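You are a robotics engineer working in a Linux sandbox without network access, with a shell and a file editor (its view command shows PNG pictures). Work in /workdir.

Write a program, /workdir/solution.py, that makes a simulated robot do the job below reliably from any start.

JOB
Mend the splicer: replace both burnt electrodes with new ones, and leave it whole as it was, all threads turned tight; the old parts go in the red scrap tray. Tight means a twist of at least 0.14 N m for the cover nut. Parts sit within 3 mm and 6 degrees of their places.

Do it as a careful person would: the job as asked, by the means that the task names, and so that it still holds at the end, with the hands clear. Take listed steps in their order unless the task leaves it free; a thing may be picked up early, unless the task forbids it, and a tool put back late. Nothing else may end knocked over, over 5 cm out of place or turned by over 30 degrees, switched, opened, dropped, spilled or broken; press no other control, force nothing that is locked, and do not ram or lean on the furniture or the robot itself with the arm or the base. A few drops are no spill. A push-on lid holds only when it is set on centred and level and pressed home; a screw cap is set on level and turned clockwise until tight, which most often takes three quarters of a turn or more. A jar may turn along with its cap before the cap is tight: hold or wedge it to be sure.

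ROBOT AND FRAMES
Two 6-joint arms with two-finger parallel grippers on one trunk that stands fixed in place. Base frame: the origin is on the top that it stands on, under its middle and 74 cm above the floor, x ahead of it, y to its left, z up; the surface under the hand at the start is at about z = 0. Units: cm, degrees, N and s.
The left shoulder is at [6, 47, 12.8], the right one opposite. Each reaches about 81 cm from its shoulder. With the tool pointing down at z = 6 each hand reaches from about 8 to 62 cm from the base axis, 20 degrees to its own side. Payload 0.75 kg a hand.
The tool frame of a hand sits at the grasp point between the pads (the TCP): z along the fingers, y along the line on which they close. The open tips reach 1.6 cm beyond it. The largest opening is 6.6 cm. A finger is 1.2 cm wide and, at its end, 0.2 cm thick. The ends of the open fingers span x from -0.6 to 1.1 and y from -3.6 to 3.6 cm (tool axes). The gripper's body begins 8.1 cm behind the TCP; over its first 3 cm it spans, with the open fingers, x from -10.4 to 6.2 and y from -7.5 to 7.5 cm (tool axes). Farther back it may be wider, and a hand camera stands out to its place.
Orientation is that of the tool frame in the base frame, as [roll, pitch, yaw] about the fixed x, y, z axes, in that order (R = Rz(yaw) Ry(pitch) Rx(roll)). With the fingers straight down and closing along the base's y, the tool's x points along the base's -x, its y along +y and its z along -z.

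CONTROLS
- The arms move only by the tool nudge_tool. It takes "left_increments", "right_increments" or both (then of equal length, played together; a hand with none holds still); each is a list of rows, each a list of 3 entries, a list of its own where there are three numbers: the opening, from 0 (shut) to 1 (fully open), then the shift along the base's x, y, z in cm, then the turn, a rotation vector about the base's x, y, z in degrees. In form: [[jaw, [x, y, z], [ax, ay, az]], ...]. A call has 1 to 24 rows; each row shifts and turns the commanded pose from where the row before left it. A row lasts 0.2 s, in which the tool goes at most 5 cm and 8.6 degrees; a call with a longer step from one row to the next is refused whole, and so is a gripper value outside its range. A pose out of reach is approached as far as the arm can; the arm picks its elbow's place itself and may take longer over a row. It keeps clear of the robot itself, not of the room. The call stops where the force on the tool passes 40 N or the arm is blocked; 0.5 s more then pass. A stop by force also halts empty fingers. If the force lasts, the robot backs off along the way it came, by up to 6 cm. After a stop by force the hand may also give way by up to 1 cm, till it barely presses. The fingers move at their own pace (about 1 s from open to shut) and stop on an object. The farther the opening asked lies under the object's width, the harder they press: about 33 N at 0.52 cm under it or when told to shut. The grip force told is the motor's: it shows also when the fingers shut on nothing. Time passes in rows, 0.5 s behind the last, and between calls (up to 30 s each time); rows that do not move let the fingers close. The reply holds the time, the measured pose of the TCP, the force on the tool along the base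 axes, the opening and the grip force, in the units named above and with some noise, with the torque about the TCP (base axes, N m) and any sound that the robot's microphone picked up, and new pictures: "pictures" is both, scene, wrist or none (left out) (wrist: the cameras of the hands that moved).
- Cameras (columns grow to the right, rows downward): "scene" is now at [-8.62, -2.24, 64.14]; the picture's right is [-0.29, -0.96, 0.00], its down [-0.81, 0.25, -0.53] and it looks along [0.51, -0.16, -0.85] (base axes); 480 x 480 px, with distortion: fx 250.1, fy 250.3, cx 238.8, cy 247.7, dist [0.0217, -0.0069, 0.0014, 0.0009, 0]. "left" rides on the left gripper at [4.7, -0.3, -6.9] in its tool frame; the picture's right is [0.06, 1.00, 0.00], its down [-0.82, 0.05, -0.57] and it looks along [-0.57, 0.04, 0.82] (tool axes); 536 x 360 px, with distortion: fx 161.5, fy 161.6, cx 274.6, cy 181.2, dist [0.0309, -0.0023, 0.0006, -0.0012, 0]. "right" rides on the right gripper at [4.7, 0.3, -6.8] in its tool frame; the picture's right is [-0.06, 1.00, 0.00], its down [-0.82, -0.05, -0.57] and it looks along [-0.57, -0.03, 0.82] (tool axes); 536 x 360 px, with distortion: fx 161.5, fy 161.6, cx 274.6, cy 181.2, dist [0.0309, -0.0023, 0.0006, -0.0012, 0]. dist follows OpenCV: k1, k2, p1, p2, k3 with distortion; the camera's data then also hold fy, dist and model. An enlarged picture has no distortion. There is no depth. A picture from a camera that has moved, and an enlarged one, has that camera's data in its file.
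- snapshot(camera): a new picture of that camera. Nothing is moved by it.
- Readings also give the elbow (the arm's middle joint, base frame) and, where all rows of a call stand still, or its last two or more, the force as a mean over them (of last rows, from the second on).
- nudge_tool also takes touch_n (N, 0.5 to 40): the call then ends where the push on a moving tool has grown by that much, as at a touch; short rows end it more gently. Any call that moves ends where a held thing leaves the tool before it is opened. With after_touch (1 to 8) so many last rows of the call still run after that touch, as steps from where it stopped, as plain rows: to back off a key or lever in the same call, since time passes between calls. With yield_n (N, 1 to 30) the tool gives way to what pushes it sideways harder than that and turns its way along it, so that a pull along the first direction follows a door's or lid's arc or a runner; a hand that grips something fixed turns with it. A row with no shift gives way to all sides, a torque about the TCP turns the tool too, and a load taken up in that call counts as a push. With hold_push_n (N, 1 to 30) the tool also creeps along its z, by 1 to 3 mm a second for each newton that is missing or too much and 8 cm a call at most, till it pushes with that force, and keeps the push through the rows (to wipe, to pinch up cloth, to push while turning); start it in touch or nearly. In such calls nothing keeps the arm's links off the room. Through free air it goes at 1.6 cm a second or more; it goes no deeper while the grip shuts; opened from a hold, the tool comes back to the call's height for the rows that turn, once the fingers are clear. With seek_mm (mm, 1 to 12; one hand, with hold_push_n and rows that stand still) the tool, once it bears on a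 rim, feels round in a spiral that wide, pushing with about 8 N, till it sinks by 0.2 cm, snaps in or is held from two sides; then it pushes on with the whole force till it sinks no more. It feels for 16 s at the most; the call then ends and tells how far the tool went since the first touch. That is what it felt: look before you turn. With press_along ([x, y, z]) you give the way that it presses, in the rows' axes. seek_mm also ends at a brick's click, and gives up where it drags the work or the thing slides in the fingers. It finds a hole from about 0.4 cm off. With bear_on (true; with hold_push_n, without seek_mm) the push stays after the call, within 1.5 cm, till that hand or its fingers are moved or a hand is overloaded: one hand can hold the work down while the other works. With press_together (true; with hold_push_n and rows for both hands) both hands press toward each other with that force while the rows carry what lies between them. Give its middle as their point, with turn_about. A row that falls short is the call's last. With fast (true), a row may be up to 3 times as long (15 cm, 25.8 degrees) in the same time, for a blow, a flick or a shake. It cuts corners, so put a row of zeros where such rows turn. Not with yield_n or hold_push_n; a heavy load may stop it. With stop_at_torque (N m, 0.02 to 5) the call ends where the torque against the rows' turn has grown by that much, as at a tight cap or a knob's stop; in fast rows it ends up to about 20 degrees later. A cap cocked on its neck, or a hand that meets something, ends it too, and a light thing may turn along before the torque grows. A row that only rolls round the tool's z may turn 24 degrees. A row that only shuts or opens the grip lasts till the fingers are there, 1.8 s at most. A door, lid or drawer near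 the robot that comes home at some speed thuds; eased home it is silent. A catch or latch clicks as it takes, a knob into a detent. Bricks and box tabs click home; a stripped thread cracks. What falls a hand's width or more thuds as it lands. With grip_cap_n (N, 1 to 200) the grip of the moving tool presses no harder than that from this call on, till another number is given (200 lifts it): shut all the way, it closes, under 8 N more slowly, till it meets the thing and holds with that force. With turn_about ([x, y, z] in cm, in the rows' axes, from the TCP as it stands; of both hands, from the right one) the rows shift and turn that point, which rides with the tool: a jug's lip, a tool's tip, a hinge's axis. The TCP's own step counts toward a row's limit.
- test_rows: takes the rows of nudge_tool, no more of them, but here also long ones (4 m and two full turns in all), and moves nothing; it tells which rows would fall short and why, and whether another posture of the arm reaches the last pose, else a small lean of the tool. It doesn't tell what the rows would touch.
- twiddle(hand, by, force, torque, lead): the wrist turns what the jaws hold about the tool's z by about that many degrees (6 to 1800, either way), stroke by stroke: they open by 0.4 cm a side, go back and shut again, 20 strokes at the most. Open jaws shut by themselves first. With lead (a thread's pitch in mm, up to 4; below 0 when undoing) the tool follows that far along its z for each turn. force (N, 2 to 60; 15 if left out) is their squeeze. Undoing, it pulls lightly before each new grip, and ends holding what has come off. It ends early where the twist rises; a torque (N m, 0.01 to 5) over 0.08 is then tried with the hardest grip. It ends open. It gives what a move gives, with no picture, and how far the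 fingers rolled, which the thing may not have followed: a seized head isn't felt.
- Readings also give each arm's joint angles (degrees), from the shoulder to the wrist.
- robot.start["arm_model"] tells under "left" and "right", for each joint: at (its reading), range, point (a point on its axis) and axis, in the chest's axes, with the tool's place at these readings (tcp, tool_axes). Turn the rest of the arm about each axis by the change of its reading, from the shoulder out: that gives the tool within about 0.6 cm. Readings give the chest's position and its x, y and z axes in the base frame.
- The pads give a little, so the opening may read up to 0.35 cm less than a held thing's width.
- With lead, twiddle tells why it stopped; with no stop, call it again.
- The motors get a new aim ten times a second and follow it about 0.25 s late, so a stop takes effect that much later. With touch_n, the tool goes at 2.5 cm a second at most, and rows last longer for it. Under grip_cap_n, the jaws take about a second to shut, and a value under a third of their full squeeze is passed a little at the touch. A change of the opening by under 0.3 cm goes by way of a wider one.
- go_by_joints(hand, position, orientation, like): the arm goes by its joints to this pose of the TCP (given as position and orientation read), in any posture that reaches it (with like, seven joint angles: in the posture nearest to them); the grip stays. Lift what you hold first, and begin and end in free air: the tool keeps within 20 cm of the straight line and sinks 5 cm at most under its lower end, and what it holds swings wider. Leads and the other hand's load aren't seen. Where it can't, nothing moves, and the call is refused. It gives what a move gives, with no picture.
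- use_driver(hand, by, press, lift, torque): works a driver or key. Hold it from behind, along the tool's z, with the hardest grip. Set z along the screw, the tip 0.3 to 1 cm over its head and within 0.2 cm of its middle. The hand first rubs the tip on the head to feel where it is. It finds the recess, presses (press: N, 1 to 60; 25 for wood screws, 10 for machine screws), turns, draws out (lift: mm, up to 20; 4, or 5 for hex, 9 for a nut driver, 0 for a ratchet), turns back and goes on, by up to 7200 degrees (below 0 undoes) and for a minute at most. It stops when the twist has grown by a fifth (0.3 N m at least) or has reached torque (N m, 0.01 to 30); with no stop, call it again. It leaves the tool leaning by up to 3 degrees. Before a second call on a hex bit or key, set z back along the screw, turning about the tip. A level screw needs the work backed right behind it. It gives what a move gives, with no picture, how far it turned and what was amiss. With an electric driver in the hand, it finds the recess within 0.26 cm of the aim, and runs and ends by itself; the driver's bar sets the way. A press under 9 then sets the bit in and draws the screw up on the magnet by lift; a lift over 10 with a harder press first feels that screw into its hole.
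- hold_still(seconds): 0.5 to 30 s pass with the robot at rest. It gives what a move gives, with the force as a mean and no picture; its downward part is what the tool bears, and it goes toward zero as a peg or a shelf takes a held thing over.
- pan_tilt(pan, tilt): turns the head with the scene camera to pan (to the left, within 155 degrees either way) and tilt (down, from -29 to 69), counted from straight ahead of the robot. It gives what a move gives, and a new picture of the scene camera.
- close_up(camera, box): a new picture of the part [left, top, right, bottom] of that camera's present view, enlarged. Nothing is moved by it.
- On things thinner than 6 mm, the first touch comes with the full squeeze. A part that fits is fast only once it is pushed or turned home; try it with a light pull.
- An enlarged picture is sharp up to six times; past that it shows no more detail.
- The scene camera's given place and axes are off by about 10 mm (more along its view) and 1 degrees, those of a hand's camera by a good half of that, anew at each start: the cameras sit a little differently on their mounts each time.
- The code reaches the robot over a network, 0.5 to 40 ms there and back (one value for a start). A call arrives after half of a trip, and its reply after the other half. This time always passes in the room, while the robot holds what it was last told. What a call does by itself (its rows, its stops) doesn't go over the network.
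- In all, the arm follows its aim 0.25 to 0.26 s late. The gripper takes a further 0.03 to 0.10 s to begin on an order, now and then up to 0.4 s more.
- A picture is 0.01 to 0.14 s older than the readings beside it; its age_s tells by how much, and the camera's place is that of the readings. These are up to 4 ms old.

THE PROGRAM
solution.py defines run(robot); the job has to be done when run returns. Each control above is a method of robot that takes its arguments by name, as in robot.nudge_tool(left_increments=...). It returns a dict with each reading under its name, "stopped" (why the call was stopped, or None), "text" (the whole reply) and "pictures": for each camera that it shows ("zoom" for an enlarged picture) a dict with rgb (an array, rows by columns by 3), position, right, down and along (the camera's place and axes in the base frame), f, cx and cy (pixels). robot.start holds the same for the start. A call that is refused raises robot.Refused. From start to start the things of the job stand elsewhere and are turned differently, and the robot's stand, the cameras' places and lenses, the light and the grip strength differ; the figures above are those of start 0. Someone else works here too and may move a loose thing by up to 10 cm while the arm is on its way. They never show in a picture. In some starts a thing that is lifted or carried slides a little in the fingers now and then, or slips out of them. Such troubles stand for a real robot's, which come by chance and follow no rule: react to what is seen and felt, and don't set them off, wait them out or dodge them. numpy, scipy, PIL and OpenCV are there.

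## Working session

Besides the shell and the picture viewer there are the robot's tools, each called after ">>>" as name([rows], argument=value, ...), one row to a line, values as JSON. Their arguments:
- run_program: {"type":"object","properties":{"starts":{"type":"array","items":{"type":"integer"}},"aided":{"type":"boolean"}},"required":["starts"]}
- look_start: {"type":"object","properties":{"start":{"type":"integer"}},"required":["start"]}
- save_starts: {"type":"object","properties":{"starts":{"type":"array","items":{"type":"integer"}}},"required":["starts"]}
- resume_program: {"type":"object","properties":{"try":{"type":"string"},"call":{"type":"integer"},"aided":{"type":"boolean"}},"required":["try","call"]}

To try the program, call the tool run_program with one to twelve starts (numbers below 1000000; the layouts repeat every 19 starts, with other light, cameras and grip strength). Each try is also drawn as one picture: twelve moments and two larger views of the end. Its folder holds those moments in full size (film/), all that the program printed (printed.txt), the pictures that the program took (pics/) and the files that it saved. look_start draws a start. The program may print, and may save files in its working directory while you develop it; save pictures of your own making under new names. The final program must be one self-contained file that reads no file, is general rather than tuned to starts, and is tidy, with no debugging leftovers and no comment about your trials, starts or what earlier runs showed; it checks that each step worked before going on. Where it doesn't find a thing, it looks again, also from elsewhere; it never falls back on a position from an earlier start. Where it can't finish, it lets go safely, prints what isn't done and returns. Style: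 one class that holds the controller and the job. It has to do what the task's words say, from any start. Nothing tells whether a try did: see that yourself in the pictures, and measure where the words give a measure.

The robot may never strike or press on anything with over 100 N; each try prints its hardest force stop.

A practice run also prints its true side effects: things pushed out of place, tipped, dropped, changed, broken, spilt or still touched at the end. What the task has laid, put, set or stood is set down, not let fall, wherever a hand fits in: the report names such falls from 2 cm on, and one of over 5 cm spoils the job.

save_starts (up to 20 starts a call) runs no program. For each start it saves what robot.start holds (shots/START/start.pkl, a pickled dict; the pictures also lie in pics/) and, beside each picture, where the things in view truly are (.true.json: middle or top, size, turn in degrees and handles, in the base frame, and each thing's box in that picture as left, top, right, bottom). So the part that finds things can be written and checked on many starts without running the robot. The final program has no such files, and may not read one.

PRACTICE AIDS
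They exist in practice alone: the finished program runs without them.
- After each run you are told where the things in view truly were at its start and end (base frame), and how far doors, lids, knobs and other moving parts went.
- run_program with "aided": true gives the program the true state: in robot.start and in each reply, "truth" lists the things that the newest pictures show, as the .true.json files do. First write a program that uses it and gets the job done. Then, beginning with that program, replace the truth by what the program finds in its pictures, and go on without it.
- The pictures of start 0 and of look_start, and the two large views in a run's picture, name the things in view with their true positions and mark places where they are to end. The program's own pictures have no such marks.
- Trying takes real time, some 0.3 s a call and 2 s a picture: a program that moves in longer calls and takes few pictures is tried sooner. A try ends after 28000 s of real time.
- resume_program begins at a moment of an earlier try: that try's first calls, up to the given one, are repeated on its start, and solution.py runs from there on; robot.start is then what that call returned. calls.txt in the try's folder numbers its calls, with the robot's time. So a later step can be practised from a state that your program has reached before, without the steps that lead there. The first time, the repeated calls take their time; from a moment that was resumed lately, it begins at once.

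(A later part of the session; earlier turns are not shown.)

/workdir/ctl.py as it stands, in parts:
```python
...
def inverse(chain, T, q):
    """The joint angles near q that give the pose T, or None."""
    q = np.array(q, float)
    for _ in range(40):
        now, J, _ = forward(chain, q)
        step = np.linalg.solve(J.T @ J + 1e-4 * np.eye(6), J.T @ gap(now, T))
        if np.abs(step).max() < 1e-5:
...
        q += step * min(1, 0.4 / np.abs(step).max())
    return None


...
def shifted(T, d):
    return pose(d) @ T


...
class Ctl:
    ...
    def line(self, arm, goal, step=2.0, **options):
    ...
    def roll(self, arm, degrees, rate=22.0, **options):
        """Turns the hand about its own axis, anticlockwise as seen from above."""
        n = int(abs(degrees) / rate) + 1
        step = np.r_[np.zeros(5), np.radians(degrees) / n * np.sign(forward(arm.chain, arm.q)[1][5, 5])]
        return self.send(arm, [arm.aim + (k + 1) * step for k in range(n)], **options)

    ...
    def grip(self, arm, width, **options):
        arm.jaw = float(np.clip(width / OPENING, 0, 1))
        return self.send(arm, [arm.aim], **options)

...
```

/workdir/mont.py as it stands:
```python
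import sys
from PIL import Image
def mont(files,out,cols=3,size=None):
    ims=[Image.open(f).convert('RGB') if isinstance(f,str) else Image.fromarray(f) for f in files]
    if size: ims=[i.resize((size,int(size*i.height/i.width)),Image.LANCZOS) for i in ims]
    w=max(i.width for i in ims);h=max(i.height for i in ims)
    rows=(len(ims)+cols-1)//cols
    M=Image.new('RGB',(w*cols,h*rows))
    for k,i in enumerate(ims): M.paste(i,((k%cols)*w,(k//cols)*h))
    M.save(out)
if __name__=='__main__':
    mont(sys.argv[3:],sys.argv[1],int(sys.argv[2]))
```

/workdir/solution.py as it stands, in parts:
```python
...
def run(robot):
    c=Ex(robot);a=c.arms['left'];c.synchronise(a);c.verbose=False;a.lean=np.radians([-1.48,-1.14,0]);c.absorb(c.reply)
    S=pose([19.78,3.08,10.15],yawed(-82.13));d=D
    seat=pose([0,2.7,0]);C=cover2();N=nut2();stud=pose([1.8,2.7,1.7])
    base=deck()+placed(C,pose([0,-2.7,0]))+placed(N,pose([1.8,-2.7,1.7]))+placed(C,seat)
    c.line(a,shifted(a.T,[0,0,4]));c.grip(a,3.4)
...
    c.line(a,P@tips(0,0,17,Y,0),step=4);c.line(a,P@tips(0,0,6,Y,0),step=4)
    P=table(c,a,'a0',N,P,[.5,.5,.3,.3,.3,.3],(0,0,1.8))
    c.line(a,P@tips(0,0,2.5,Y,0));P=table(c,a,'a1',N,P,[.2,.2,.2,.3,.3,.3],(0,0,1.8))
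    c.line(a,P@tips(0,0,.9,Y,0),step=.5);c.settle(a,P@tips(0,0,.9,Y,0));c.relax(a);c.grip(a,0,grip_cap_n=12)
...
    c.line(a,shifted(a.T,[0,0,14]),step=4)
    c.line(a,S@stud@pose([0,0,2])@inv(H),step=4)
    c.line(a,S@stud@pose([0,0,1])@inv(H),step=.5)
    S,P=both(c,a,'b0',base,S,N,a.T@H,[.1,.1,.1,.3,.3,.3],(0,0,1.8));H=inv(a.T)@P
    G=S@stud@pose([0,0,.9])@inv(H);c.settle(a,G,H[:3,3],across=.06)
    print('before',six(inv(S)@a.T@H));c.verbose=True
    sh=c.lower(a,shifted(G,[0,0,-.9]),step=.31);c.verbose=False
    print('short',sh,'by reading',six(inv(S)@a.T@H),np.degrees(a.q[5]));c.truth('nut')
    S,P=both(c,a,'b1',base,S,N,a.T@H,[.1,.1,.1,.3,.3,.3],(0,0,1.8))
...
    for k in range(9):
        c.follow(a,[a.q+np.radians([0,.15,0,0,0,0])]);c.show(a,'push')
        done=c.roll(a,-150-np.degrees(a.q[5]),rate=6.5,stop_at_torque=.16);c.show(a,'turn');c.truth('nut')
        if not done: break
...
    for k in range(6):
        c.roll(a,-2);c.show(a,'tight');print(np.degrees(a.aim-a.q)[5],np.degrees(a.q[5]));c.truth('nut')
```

```bash
cd /workdir; cd runs/020_start0; grep -v '16.9, 0.8' printed.txt| head -60; tail -3 calls.txt; python3 ../../mont.py /tmp/m.png 3 a0.png a1.png a2.png b0.png b1.png
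```

```text
a0 q 1.00 [  7.38  23.72   0.45   0.01   0.01 -82.13] in hand [   1.87    1.37   -5.86    0.14   -0.37 -172.12] w 3.4
a1 q 1.00 [  7.39  23.75   0.4   -0.01  -0.01 -82.13] in hand [   2.04    1.48   -2.67    0.12   -0.36 -171.92] w 3.4
a2 q 0.00 [  9.07  22.27   2.55  -0.4    0.33 -89.73] in hand [   3.31    3.2    -1.19    0.63   -0.79 -164.02] w 0.0
b0 q 0.66 0.00 S [ 19.3    3.11  10.08 -81.37] part in S [  4.08   5.13   4.2   -0.02   0.21 -10.35] w 0.0
before [  3.94   5.56   4.09  -0.3    0.41 -12.35]
   lower 1 [-0.14  0.19 -0.18] [-1.5  4.5  0.7]
short 3.8721653567571357 by reading [  3.9    5.63   3.87  -0.57   0.73 -13.56] 136.2
   T cover nut [6.9, 23.8, 0.9] 98.0 0
b1 q 0.59 0.00 S [ 19.29   3.23  10.1  -81.27] part in S [  4.01   5.62   3.88  -0.48   1.23 -13.66] w 0.0
push 545.2 [27.53, -3.9, 13.99] [177.6, 3.3, -111.6] F [5.4, -13.0, -0.3] T [0.14, 0.16, -0.03] w 0.0 18.5 
turn 555.1 [27.61, -3.83, 15.38] [-179.2, 2.1, -37.2] F [0.3, 0.1, 0.6] T [0.14, 0.05, 0.03] w 0.0 18.6 
   T cover nut [6.9, 23.8, 0.9] 98.0 0
push 570.8 [27.94, -3.97, 12.69] [177.4, 3.7, -99.4] F [1.2, -3.0, 3.2] T [0.18, 0.13, 0.02] w 0.0 6.5 
turn 581.1 [28.08, -3.85, 12.51] [-178.5, 4.5, -36.4] F [-6.8, 14.5, -2.9] T [-0.18, -0.08, 0.01] w 0.0 6.7 
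   T cover nut [6.9, 23.8, 0.9] 98.0 0
push 596.2 [28.29, -3.86, 10.54] [175.7, 5.0, -99.3] F [1.2, -2.9, 3.0] T [0.16, 0.17, 0.0] w 0.0 4.9 
turn 607.6 [28.47, -3.88, 9.94] [-178.0, 6.8, -35.9] F [2.4, -5.8, 2.2] T [0.2, 0.06, 0.01] w 0.0 4.3 
   T cover nut [17.1, 0.8, 12.6] -81.0 0
   T cover nut [6.9, 23.8, 0.9] 98.0 0
push 623.3 [28.95, -3.8, 8.33] [174.1, 6.1, -98.4] F [0.0, 0.5, 1.0] T [0.17, 0.17, -0.02] w 0.0 25.5 
turn 625.8 [28.81, -3.95, 7.52] [171.4, -0.1, -149.7] F [0.0, -0.6, 1.4] T [0.19, 0.06, -0.03] w 0.0 26.1 stopped in row 10 (left hand): the torque grew by the amount asked; the commanded pose is now the measured one
   T cover nut [17.1, 0.8, 12.6] -82.0 0
   T cover nut [6.9, 23.8, 0.9] 98.0 0
t: 625.8
left_position: [28.81, -3.95, 7.52]
left_orientation: [171.4, -0.1, -149.7]
left_ft_force: [0.0, -0.6, 1.4]
left_torque: [0.19, 0.06, -0.03]
left_gripper_width: 0.0
left_gripper_force: 26.1
left_joint angles: [65.5, 62.7, 0.0, 15.7, 1.1, 110.1, 96.1]
left_elbow: [18.2, 20.2, 21.3]
right_position: [27.21, -38.59, 32.94]
right_orientation: [179.9, -0.3, -179.8]
right_ft_force: [1.0, -0.1, -0.3]
right_torque: [0.02, 0.01, 0.01]
right_gripper_width: 6.6
right_gripper_force: 0.1
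right_joint angles: [21.4, -21.4, 0.0, 91.9, 0.2, 109.8, 21.2]
right_elbow: [1.0, -48.99, 42.9]
left joints allow a turn about the tool's z of: [270.0, -70.0]
chest position: [0.0, 0.01, 12.8]
chest axes: [[1.0, 0.0, 0.0], [0.0, 1.0, 0.0], [0.0, 0.0, 1.0]]
head pan, tilt: [-16.9, 57.8]
stopped in row 10 (left hand): the torque grew by the amount asked; the commanded pose is now the measured one
tight 626.5 [28.79, -3.87, 7.12] [171.0, -0.2, -151.0] F [1.4, -5.0, 1.7] T [0.22, 0.05, 0.01] w 0.0 25.7 
-0.6597012097508238 94.74455967125404
   T cover nut [17.1, 0.8, 12.6] -82.0 0
   T cover nut [6.9, 23.8, 0.9] 98.0 0
tight 627.3 [28.41, -4.07, 6.73] [170.8, -0.6, -152.5] F [3.5, -11.7, 1.9] T [0.28, -0.27, 0.13] w 0.0 26.2 
-1.542261988492912 93.62712044999613
   T cover nut [17.1, 0.8, 12.6] -82.0 0
   T cover nut [6.9, 23.8, 0.9] 98.0 0
tight 628.1 [28.65, -3.99, 7.42] [171.2, -1.1, -155.2] F [-4.2, 6.6, 1.1] T [-0.12, -0.13, -0.01] w 0.0 25.7 
-0.6151415384967974 90.7
   T cover nut [17.1, 0.8, 12.6] -82.0 0
   T cover nut [6.9, 23.8, 0.9] 98.0 0
tight 628.8 [28.65, -3.96, 7.5] [171.2, -1.3, -156.5] F [-3.9, 7.5, 1.1] T [-0.27, -0.28, 0.11] w 0.0 25.8 
-1.3151415384968048 89.4
   T cover nut [17.1, 0.8, 12.6] -82.0 0
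454 629.6 s close_up
455 630.3 s nudge_tool
456 630.4 s close_up
```

View /tmp/m.png

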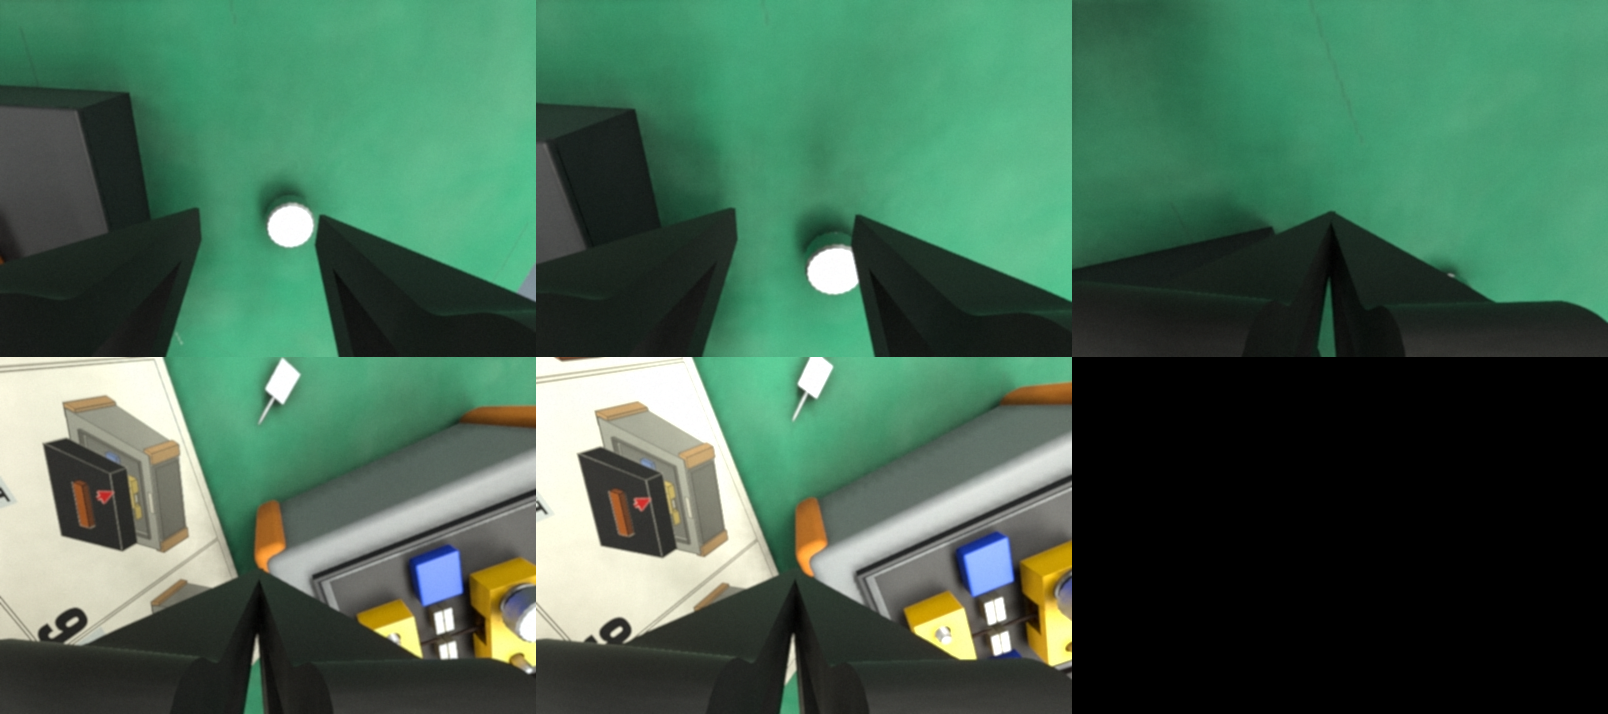

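```bash
cd /workdir; python3 - <<'E'
s=open('ctl.py').read()
s=s.replace("            return q\n        q += step","            return q if (np.abs(q - chain.limits.mean(1)) < np.ptp(chain.limits, axis=1) / 2 - 0.02).all() else None\n        q += step")
open('ctl.py','w').write(s)
s=open('solution.py').read()
s=s.replace("Y=180","Y=140").replace("H=inv(a.T)@P;c.line(a,shifted(a.T,[0,0,2]));","assert a.width>1.8;H=inv(a.T)@P;c.line(a,shifted(a.T,[0,0,2]));")
s=s.replace("    for k in range(9):\n","    assert sh<.7\n    for k in range(9):\n").replace("c.roll(a,300);c.grip(a,0)","c.roll(a,300);c.grip(a,0);assert a.width>1.8").replace("    print(c.reply['text'])\n","")
open('solution.py','w').write(s)
E
```

```text
(no output)
```

>>> resume_program(try="019_start0", call=381, aided=true)

```text
start 0: the program crashed; ended at 543 s after 33 calls; force stops 0; side effects: mend nut is still touched; picture: runs/021_start0/film.png
truly, at the start (base frame, cm): splicer body middle [18.7, 2.2, 6.3], turned -89.0 degrees; new electrode middle [11.6, -15.7, 0.6], turned -150.0 degrees; new electrode middle [24.8, -9.0, 0.6], turned -50.0 degrees; wind hood middle [18.8, 2.2, 12.9], turned -89.0 degrees; red scrap tray top [19.5, -27.0, 0.4], turned -90.0 degrees; leaflet middle [39.8, -12.6, 13.3], turned -91.0 degrees; red scrap tray middle [19.5, -27.0, 1.3], turned -90.0 degrees; electrode holder middle [6.0, -23.5, 0.5], turned -90.0 degrees
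truly, at the end (base frame, cm): splicer body middle [19.3, 2.9, 6.3], turned -83.0 degrees; new electrode middle [11.6, -15.7, 0.6], turned -150.0 degrees; electrode cover middle [16.7, 2.6, 10.9], turned -83.0 degrees; new electrode middle [24.8, -9.0, 0.6], turned -50.0 degrees; electrode cover middle [22.0, 3.2, 10.9], turned -83.0 degrees; mirror bridge middle [29.4, 26.5, 0.5], turned -90.0 degrees; cover nut middle [16.9, 0.8, 12.6], turned -83.0 degrees; cover nut middle [22.3, 1.4, 13.1], turned 94.0 degrees; wind hood middle [18.4, 24.4, 2.9], turned -90.0 degrees; burnt electrode middle [17.5, 2.7, 10.6], turned -83.0 degrees; burnt electrode middle [21.3, 3.1, 10.6], turned 97.0 degrees; red scrap tray top [19.5, -27.0, 0.4], turned -90.0 degrees; leaflet middle [39.8, -12.6, 13.3], turned -91.0 degrees; red scrap tray middle [19.5, -27.0, 1.3], turned -90.0 degrees; electrode holder middle [6.0, -23.5, 0.5], turned -90.0 degrees
a0 q 0.95 [  7.37  23.83   0.41   0.01   0.   -82.13] in hand [   0.32   -0.06   -5.73    0.18    0.15 -140.02] w 3.4
a1 q 0.78 [  7.33  23.82   0.31  -0.02   0.   -82.13] in hand [   0.29    0.11   -2.57    0.07   -0.07 -140.12] w 3.4
a2 q 0.54 [  7.1   23.66   2.3    0.03  -0.23 -82.23] in hand [   0.11   -0.03   -0.92   -0.48   -0.47 -139.92] w 2.08
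b0 q 0.84 0.61 S [ 19.71   3.08  10.09 -82.05] part in S [ 1.91  2.69  2.75  0.19 -0.07 -0.17] w 2.08
before [ 1.86  2.6   2.61 -0.03 -0.01 -0.07]
   lower 1 [ 0.05  0.12 -0.24] [ 4.4 -9.8  9.3]
short 0.8811383187125501 by reading [ 1.97  2.58  2.57  0.14 -0.42 -0.07] 128.16163515152985
   T cover nut [16.9, 0.8, 12.6] -83.0 0
   T cover nut [22.3, 1.4, 13.1] 94.0 0
b1 q 0.84 0.57 S [ 19.73   3.1   10.1  -82.06] part in S [ 1.93  2.58  2.52  0.1  -0.46 -0.05] w 2.09
Traceback (most recent call last):
  File "solution.py", line 24, in run
    assert sh<.7
           ^^^^^
AssertionError
```

```bash
cd /workdir; cd runs/021_start0; grep -v '16.9, 0.8' printed.txt| head -40; tail -3 calls.txt; python3 ../../mont.py /tmp/m.png 3 a0.png a1.png a2.png b0.png b1.png
```

```text
a0 q 0.95 [  7.37  23.83   0.41   0.01   0.   -82.13] in hand [   0.32   -0.06   -5.73    0.18    0.15 -140.02] w 3.4
a1 q 0.78 [  7.33  23.82   0.31  -0.02   0.   -82.13] in hand [   0.29    0.11   -2.57    0.07   -0.07 -140.12] w 3.4
a2 q 0.54 [  7.1   23.66   2.3    0.03  -0.23 -82.23] in hand [   0.11   -0.03   -0.92   -0.48   -0.47 -139.92] w 2.08
b0 q 0.84 0.61 S [ 19.71   3.08  10.09 -82.05] part in S [ 1.91  2.69  2.75  0.19 -0.07 -0.17] w 2.08
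before [ 1.86  2.6   2.61 -0.03 -0.01 -0.07]
   lower 1 [ 0.05  0.12 -0.24] [ 4.4 -9.8  9.3]
short 0.8811383187125501 by reading [ 1.97  2.58  2.57  0.14 -0.42 -0.07] 128.16163515152985
   T cover nut [22.3, 1.4, 13.1] 94.0 0
b1 q 0.84 0.57 S [ 19.73   3.1   10.1  -82.06] part in S [ 1.93  2.58  2.52  0.1  -0.46 -0.05] w 2.09
Traceback (most recent call last):
  File "solution.py", line 24, in run
    assert sh<.7
           ^^^^^
AssertionError
412 542.5 s nudge_tool
413 542.5 s close_up
414 542.6 s close_up
```

View /tmp/m.png

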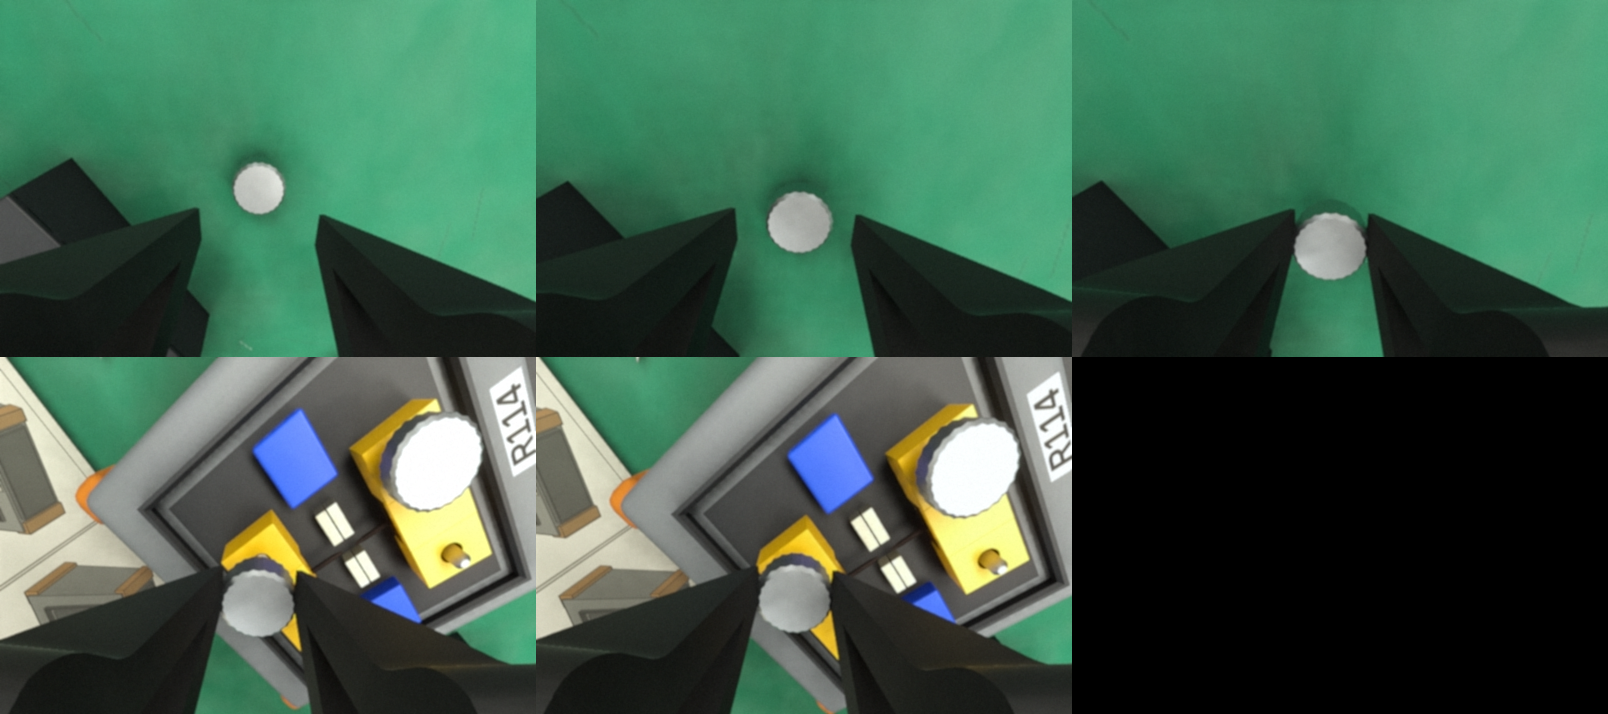

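```bash
cd /workdir && ls && cat ctl.py && cat ex.py && cat solution.py
```

```text
__pycache__
ctl.py
ctl_old.py
dbg.py
dev.py
ex.py
kin.py
models.py
mont.py
pics
plot.py
runs
shots
solution.py
start0
t1.py
t10.py
t11.py
t2.py
t3.py
t4.py
t5.py
t6.py
t7.py
t8.py
t9.py
vis.py
from models import *
JOINTS = [0, 1, 3, 4, 5, 6]
OPENING = 6.6


def chain_of(model, chest):
    axes = np.array(model['axis'])[JOINTS]
    return NS(at=np.radians(model['at'])[JOINTS], limits=np.radians(model['range'])[JOINTS],
              points=np.array(model['point'])[JOINTS] + chest, axes=axes / np.linalg.norm(axes, axis=1)[:, None],
              tool=pose(np.add(model['tcp'], chest), Rot.from_matrix(np.transpose(model['tool_axes'])).as_matrix()))


def forward(chain, q):
    """The tool's pose, its Jacobian and a point on each joint's axis."""
    T, points, axes = np.eye(4), [], []
    for point, axis, R in zip(chain.points, chain.axes, turn(chain.axes * (q - chain.at)[:, None])):
        points.append(apply(T, point))
        axes.append(T[:3, :3] @ axis)
        T = T @ pose(point - R @ point, R)
    T = T @ chain.tool
    return T, np.vstack([np.cross(axes, T[:3, 3] - points).T, np.transpose(axes)]), np.array(points)


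def gap(A, B):
    """The shift and the turn that lead from pose A to pose B, along the base axes."""
    return np.r_[B[:3, 3] - A[:3, 3], Rot.from_matrix(B[:3, :3] @ A[:3, :3].T).as_rotvec()]


def inverse(chain, T, q):
    """The joint angles near q that give the pose T, or None."""
    q = np.array(q, float)
    for _ in range(40):
        now, J, _ = forward(chain, q)
        step = np.linalg.solve(J.T @ J + 1e-4 * np.eye(6), J.T @ gap(now, T))
        if np.abs(step).max() < 1e-5:
            return q if (np.abs(q - chain.limits.mean(1)) < np.ptp(chain.limits, axis=1) / 2 - 0.02).all() else None
        q += step * min(1, 0.4 / np.abs(step).max())
    return None


def blend(A, B, part):
    d = gap(A, B) * part
    return pose(A[:3, 3] + d[:3], turn(d[3:]) @ A[:3, :3])


def shifted(T, d):
    return pose(d) @ T


DOWN = np.diag([-1.0, 1.0, -1.0])


def dead_band(chain, q):
    """The middle and half the width of the range in which each joint's aim may lie without moving it."""
    reach = np.hypot(*(forward(chain, q)[0][:2, 3] - chain.points[0, :2]))
    return (np.radians([0, -0.021 * reach, -0.5, 0, 0, 0]),
            np.radians([0.12, 0.1 + 0.015 * reach, 0.47, 0.18, 0.3, 0.13]))


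def bearing(arm, p):
    """The turn about the vertical that leads from the base's x to the direction in which the arm reaches p."""
    x, y = p[:2] - arm.chain.points[0, :2]
    return turn([0, 0, np.arctan2(y, x)])


def leaned(arm, T, sign=1):
    """The tool's true pose from the one that is read (sign 1), or the other way (sign -1)."""
    return pose(T[:3, 3], turn(sign * bearing(arm, T[:3, 3]) @ arm.lean) @ T[:3, :3])


class Ctl:
    def __init__(self, robot):
        self.robot = robot
        start = robot.start
        self.arms = {name: NS(name=name, chain=chain_of(start['arm_model'][name], start['chest position']),
                              jaw=min(1.0, start[name + '_gripper_width'] / OPENING), aim=None,
                              eye=inv(nominal(name)), lean=np.zeros(3))
                     for name in ('left', 'right')}
        self.absorb(start)

    def absorb(self, reply):
        self.reply = reply
        for name, arm in self.arms.items():
            arm.read = pose(reply[name + '_position'],
                            Rot.from_euler('xyz', reply[name + '_orientation'], degrees=True).as_matrix())
            arm.T = leaned(arm, arm.read)
            rough = np.radians(reply[name + '_joint angles'])[JOINTS]
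            fine = inverse(arm.chain, arm.read, rough)
            arm.q = rough if fine is None or np.abs(fine - rough).max() > 0.02 else fine
            arm.width = reply[name + '_gripper_width']
            arm.force = np.array(reply[name + '_ft_force'])
            arm.torque = np.array(reply[name + '_torque'])
        return reply

    def synchronise(self, arm):
        """Gives the arm an absolute aim at the place where it rests, so that the aim is known from here on."""
        arm.aim = arm.q + dead_band(arm.chain, arm.q)[0]
        T = forward(arm.chain, arm.aim)[0]
        self.absorb(self.robot.go_by_joints(
            hand=arm.name, position=T[:3, 3].tolist(), like=np.insert(np.degrees(arm.q), 2, 0).tolist(),
            orientation=Rot.from_matrix(T[:3, :3]).as_euler('xyz', degrees=True).tolist()))

    def send(self, arm, aims, **options):
        """Sends the arm through these aims (joint angles); False if it was stopped."""
        rows, last = [], forward(arm.chain, arm.aim)[0]
        for aim in aims:
            T = forward(arm.chain, aim)[0]
            d, last = gap(last, T), T
            shift, angle = np.linalg.norm(d[:3]), np.degrees(np.linalg.norm(d[3:]))
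            rolling = shift < 1e-3 and np.linalg.norm(np.cross(d[3:], T[:3, 2])) < 1e-4
            n = int(max(shift / 4.8, angle / (23 if rolling else 8.4))) + 1
            rows += [[float(arm.jaw), (d[:3] / n).tolist(), np.degrees(d[3:] / n).tolist()]] * n
        for first in range(0, len(rows), 24):
            reply = self.absorb(self.robot.nudge_tool(**{arm.name + '_increments': rows[first:first + 24]}, **options))
            if reply['stopped']:
                arm.aim = arm.q
                return False
        arm.aim = aims[-1]
        return True

    def follow(self, arm, path, **options):
        """Moves through these joint angles, leading each joint by its dead band."""
        path = np.vstack([arm.q, path])
        steps = np.diff(path, axis=0)
        sides = np.sign(steps) * (np.ptp(path, axis=0) > np.radians(0.04))
        aims = []
        for q, side in zip(path, np.vstack([0.8 * sides[0], sides])):
            middle, band = dead_band(arm.chain, q)
            aims.append(q + middle + side * band)
        return self.send(arm, aims, **options)

    def line(self, arm, goal, step=2.0, **options):
        d = gap(arm.T, goal)
        n = int(max(np.linalg.norm(d[:3]) / step, np.degrees(np.linalg.norm(d[3:])) / 7.0)) + 1
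        path, q = [], arm.q
        for k in range(n):
            q = inverse(arm.chain, leaned(arm, blend(arm.T, goal, (k + 1) / n), -1), q)
            path.append(q)
        return self.follow(arm, path, **options)

    def relax(self, arm):
        """Sets each joint's aim to the middle of its dead band, where it neither pushes nor creeps."""
        return self.send(arm, [arm.q + dead_band(arm.chain, arm.q)[0]])

    def roll(self, arm, degrees, rate=22.0, **options):
        """Turns the hand about its own axis, anticlockwise as seen from above."""
        n = int(abs(degrees) / rate) + 1
        step = np.r_[np.zeros(5), np.radians(degrees) / n * np.sign(forward(arm.chain, arm.q)[1][5, 5])]
        return self.send(arm, [arm.aim + (k + 1) * step for k in range(n)], **options)

    def settle(self, arm, goal, point=(0, 0, 1.6), across=0.07, high=0.15, tries=6):
        """Brings a point that rides with the tool to where it lies when the tool is at the goal."""
        for k in range(tries + 1):
            error = apply(goal, point) - apply(arm.T, point)
            tilt = np.degrees(np.linalg.norm(gap(arm.T, goal)[3:]))
            if self.verbose: print('   settle', k, error, round(tilt, 2))
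            if np.hypot(*error[:2]) < across and abs(error[2]) < high and tilt < 0.8:
                return True
            if k < tries:
                self.line(arm, goal)
        return False

    def lower(self, arm, goal, step=0.45):
        """Goes to the goal in short stages, and stops where the tool lags behind; how far it is then left short."""
        start, way = arm.T, goal[:3, 3] - arm.T[:3, 3]
        length = np.linalg.norm(way)
        n = int(length / step) + 1
        for k in range(1, n + 1):
            stage = blend(start, goal, k / n)
            self.line(arm, stage, step=0.25)
            if self.verbose: print('   lower', k, stage[:3, 3] - arm.T[:3, 3], arm.force)
            if (stage[:3, 3] - arm.T[:3, 3]) @ way / length > 0.25:
                break
        self.relax(arm)
        return (goal[:3, 3] - arm.T[:3, 3]) @ way / length

    def grip(self, arm, width, **options):
        arm.jaw = float(np.clip(width / OPENING, 0, 1))
        return self.send(arm, [arm.aim], **options)

    def look(self, arm, box=(140, 40, 408, 220)):
        reply = self.robot.close_up(camera=arm.name, box=list(box))
        view = make_view(reply['pictures']['zoom'])
        view.truth = reply.get('truth')
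        view.T = leaned(arm, view.T @ inv(nominal(arm.name))) @ inv(arm.eye)
        view.hand = (fingers(arm.width), arm.eye)
        return view

    def level(self, arm, view, T):
        """Corrects the arm's lean by a thing that stands level, seen at T in the camera's frame; its pose."""
        up = (view.T @ T)[:3, 2]
        change = np.cross(up, [0, 0, 1])
        arm.lean += bearing(arm, arm.T[:3, 3]).T @ change
        view.T = pose(arm.T[:3, 3], turn(change)) @ pose(-arm.T[:3, 3]) @ view.T
        arm.T = leaned(arm, arm.read)
        return view.T @ T
from ctl import *
import pickle
from PIL import Image
np.set_printoptions(precision=2,suppress=True,linewidth=200)
def six(T): return np.r_[T[:3,3],Rot.from_matrix(T[:3,:3]).as_rotvec(degrees=True)]
class Ex(Ctl):
    verbose=True
    def __init__(s,robot):
        super().__init__(robot)
        for h in s.arms:
            if robot.start[h+'_gripper_force']>5: s.arms[h].jaw=0
        for h,dl in(('left',[.47,-.32,.22,.41,-.64,-.06]),('right',[.35,-.34,-.17,.48,-1.22,-.31])):
            s.arms[h].eye=moved(inv(nominal(h)),np.array([0,0,1.6]),np.r_[dl[:3],np.radians(dl[3:])])
            s.arms[h].eye=moved(s.arms[h].eye,np.array([0,0,1.6]),np.r_[-PAD_X,0,0,0,np.radians(.8),0])
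    def shot(s,arm,name,box=(140,40,408,220)):
        v=s.look(arm,box); v.width=arm.width; v.tool=arm.T; pickle.dump(v,open(name+'.pkl','wb')); Image.fromarray(v.rgb.astype(np.uint8)).save(name+'.png'); return v
    def anchor(s,arm,model,S,name,sig=.2):
        v=s.shot(arm,name)
        r=fit(v,model,inv(v.T)@S,[v.hand],[sig]*3+[sig*4]*3,MAT,[0,0,3]); S2=s.level(arm,v,r.T)
        print(name,'q %.2f'%r.quality,six(S2),'tool in S',six(inv(S2)@arm.T@pose([PAD_X,0,1.6],DOWN)))
        assert r.quality>.55
        return S2
    def truth(s,*names):
        for t in s.robot.close_up(camera='scene',box=[0,0,480,480])['truth']:
            if any(n in t['name'] for n in names): print('   T',t['name'],t.get('centre'),t['yaw'],t.get('tilt'))
    def show(s,arm,tag=''):
        l=s.reply;h=arm.name
        print(tag,l['t'],l[h+'_position'],l[h+'_orientation'],'F',l[h+'_ft_force'],'T',l[h+'_torque'],'w',l[h+'_gripper_width'],l[h+'_gripper_force'],l['stopped'] or '')
def tips(x,y,z,yaw,padx=PAD_X):
    "tool pose with the middle of the finger tips there"
    return pose([x,y,z],yawed(yaw)@DOWN)@pose([-padx,0,-1.6])

def both(c,a,name,base,S,model,P,sig,pivot=(0,0,.8)):
    v=c.shot(a,name);iv=inv(v.T)
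    r=fit(v,base,iv@S,[v.hand,(model,iv@P)],[.15]*3+[.6]*3,MAT,[0,0,3])
    p=fit(v,model,iv@P,[v.hand,(base,r.T)],sig,MAT,pivot);S=c.level(a,v,r.T);P=v.T@p.T
    print(name,'q %.2f %.2f'%(r.quality,p.quality),'S',six(S)[[0,1,2,5]],'part in S',six(inv(S)@P),'w',a.width)
    return S,P
def table(c,a,name,model,P,sig,pivot=(0,0,.8)):
    v=c.shot(a,name);p=fit(v,model,inv(v.T)@P,[v.hand],sig,MAT,pivot);P=v.T@p.T
    print(name,'q %.2f'%p.quality,six(P),'in hand',six(inv(a.T@pose([PAD_X,0,1.6],DOWN))@P),'w',a.width);return P
import sys,time; sys.path.insert(0,'/workdir')
from ex import *
def run(robot):
    c=Ex(robot);a=c.arms['left'];c.synchronise(a);c.verbose=False;a.lean=np.radians([-1.48,-1.14,0]);c.absorb(c.reply)
    S=pose([19.78,3.08,10.15],yawed(-82.13));d=D
    seat=pose([0,2.7,0]);C=cover2();N=nut2();stud=pose([1.8,2.7,1.7])
    base=deck()+placed(C,pose([0,-2.7,0]))+placed(N,pose([1.8,-2.7,1.7]))+placed(C,seat)
    c.line(a,shifted(a.T,[0,0,4]));c.grip(a,3.4)
    P=pose([7.3,23.9,0.1],yawed(-82.13));Y=140
    c.line(a,P@tips(0,0,17,Y,0),step=4);c.line(a,P@tips(0,0,6,Y,0),step=4)
    P=table(c,a,'a0',N,P,[.5,.5,.3,.3,.3,.3],(0,0,1.8))
    c.line(a,P@tips(0,0,2.5,Y,0));P=table(c,a,'a1',N,P,[.2,.2,.2,.3,.3,.3],(0,0,1.8))
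    c.line(a,P@tips(0,0,.9,Y,0),step=.5);c.settle(a,P@tips(0,0,.9,Y,0));c.relax(a);c.grip(a,0,grip_cap_n=12)
    assert a.width>1.8;H=inv(a.T)@P;c.line(a,shifted(a.T,[0,0,2]));H=inv(a.T)@table(c,a,'a2',N,a.T@H,[.15,.15,.15,.3,.3,.3],(0,0,1.8))
    c.line(a,shifted(a.T,[0,0,14]),step=4)
    c.line(a,S@stud@pose([0,0,2])@inv(H),step=4)
    c.line(a,S@stud@pose([0,0,1])@inv(H),step=.5)
    S,P=both(c,a,'b0',base,S,N,a.T@H,[.1,.1,.1,.3,.3,.3],(0,0,1.8));H=inv(a.T)@P
    G=S@stud@pose([0,0,.9])@inv(H);c.settle(a,G,H[:3,3],across=.06)
    print('before',six(inv(S)@a.T@H));c.verbose=True
    sh=c.lower(a,shifted(G,[0,0,-.9]),step=.31);c.verbose=False
    print('short',sh,'by reading',six(inv(S)@a.T@H),np.degrees(a.q[5]));c.truth('nut')
    S,P=both(c,a,'b1',base,S,N,a.T@H,[.1,.1,.1,.3,.3,.3],(0,0,1.8))
    assert sh<.7
    for k in range(9):
        c.follow(a,[a.q+np.radians([0,.15,0,0,0,0])]);c.show(a,'push')
        done=c.roll(a,-150-np.degrees(a.q[5]),rate=6.5,stop_at_torque=.16);c.show(a,'turn');c.truth('nut')
        if not done: break
        c.relax(a);c.grip(a,3.2);c.roll(a,300);c.grip(a,0);assert a.width>1.8
    for k in range(6):
        c.roll(a,-2);c.show(a,'tight');print(np.degrees(a.aim-a.q)[5],np.degrees(a.q[5]));c.truth('nut')
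```

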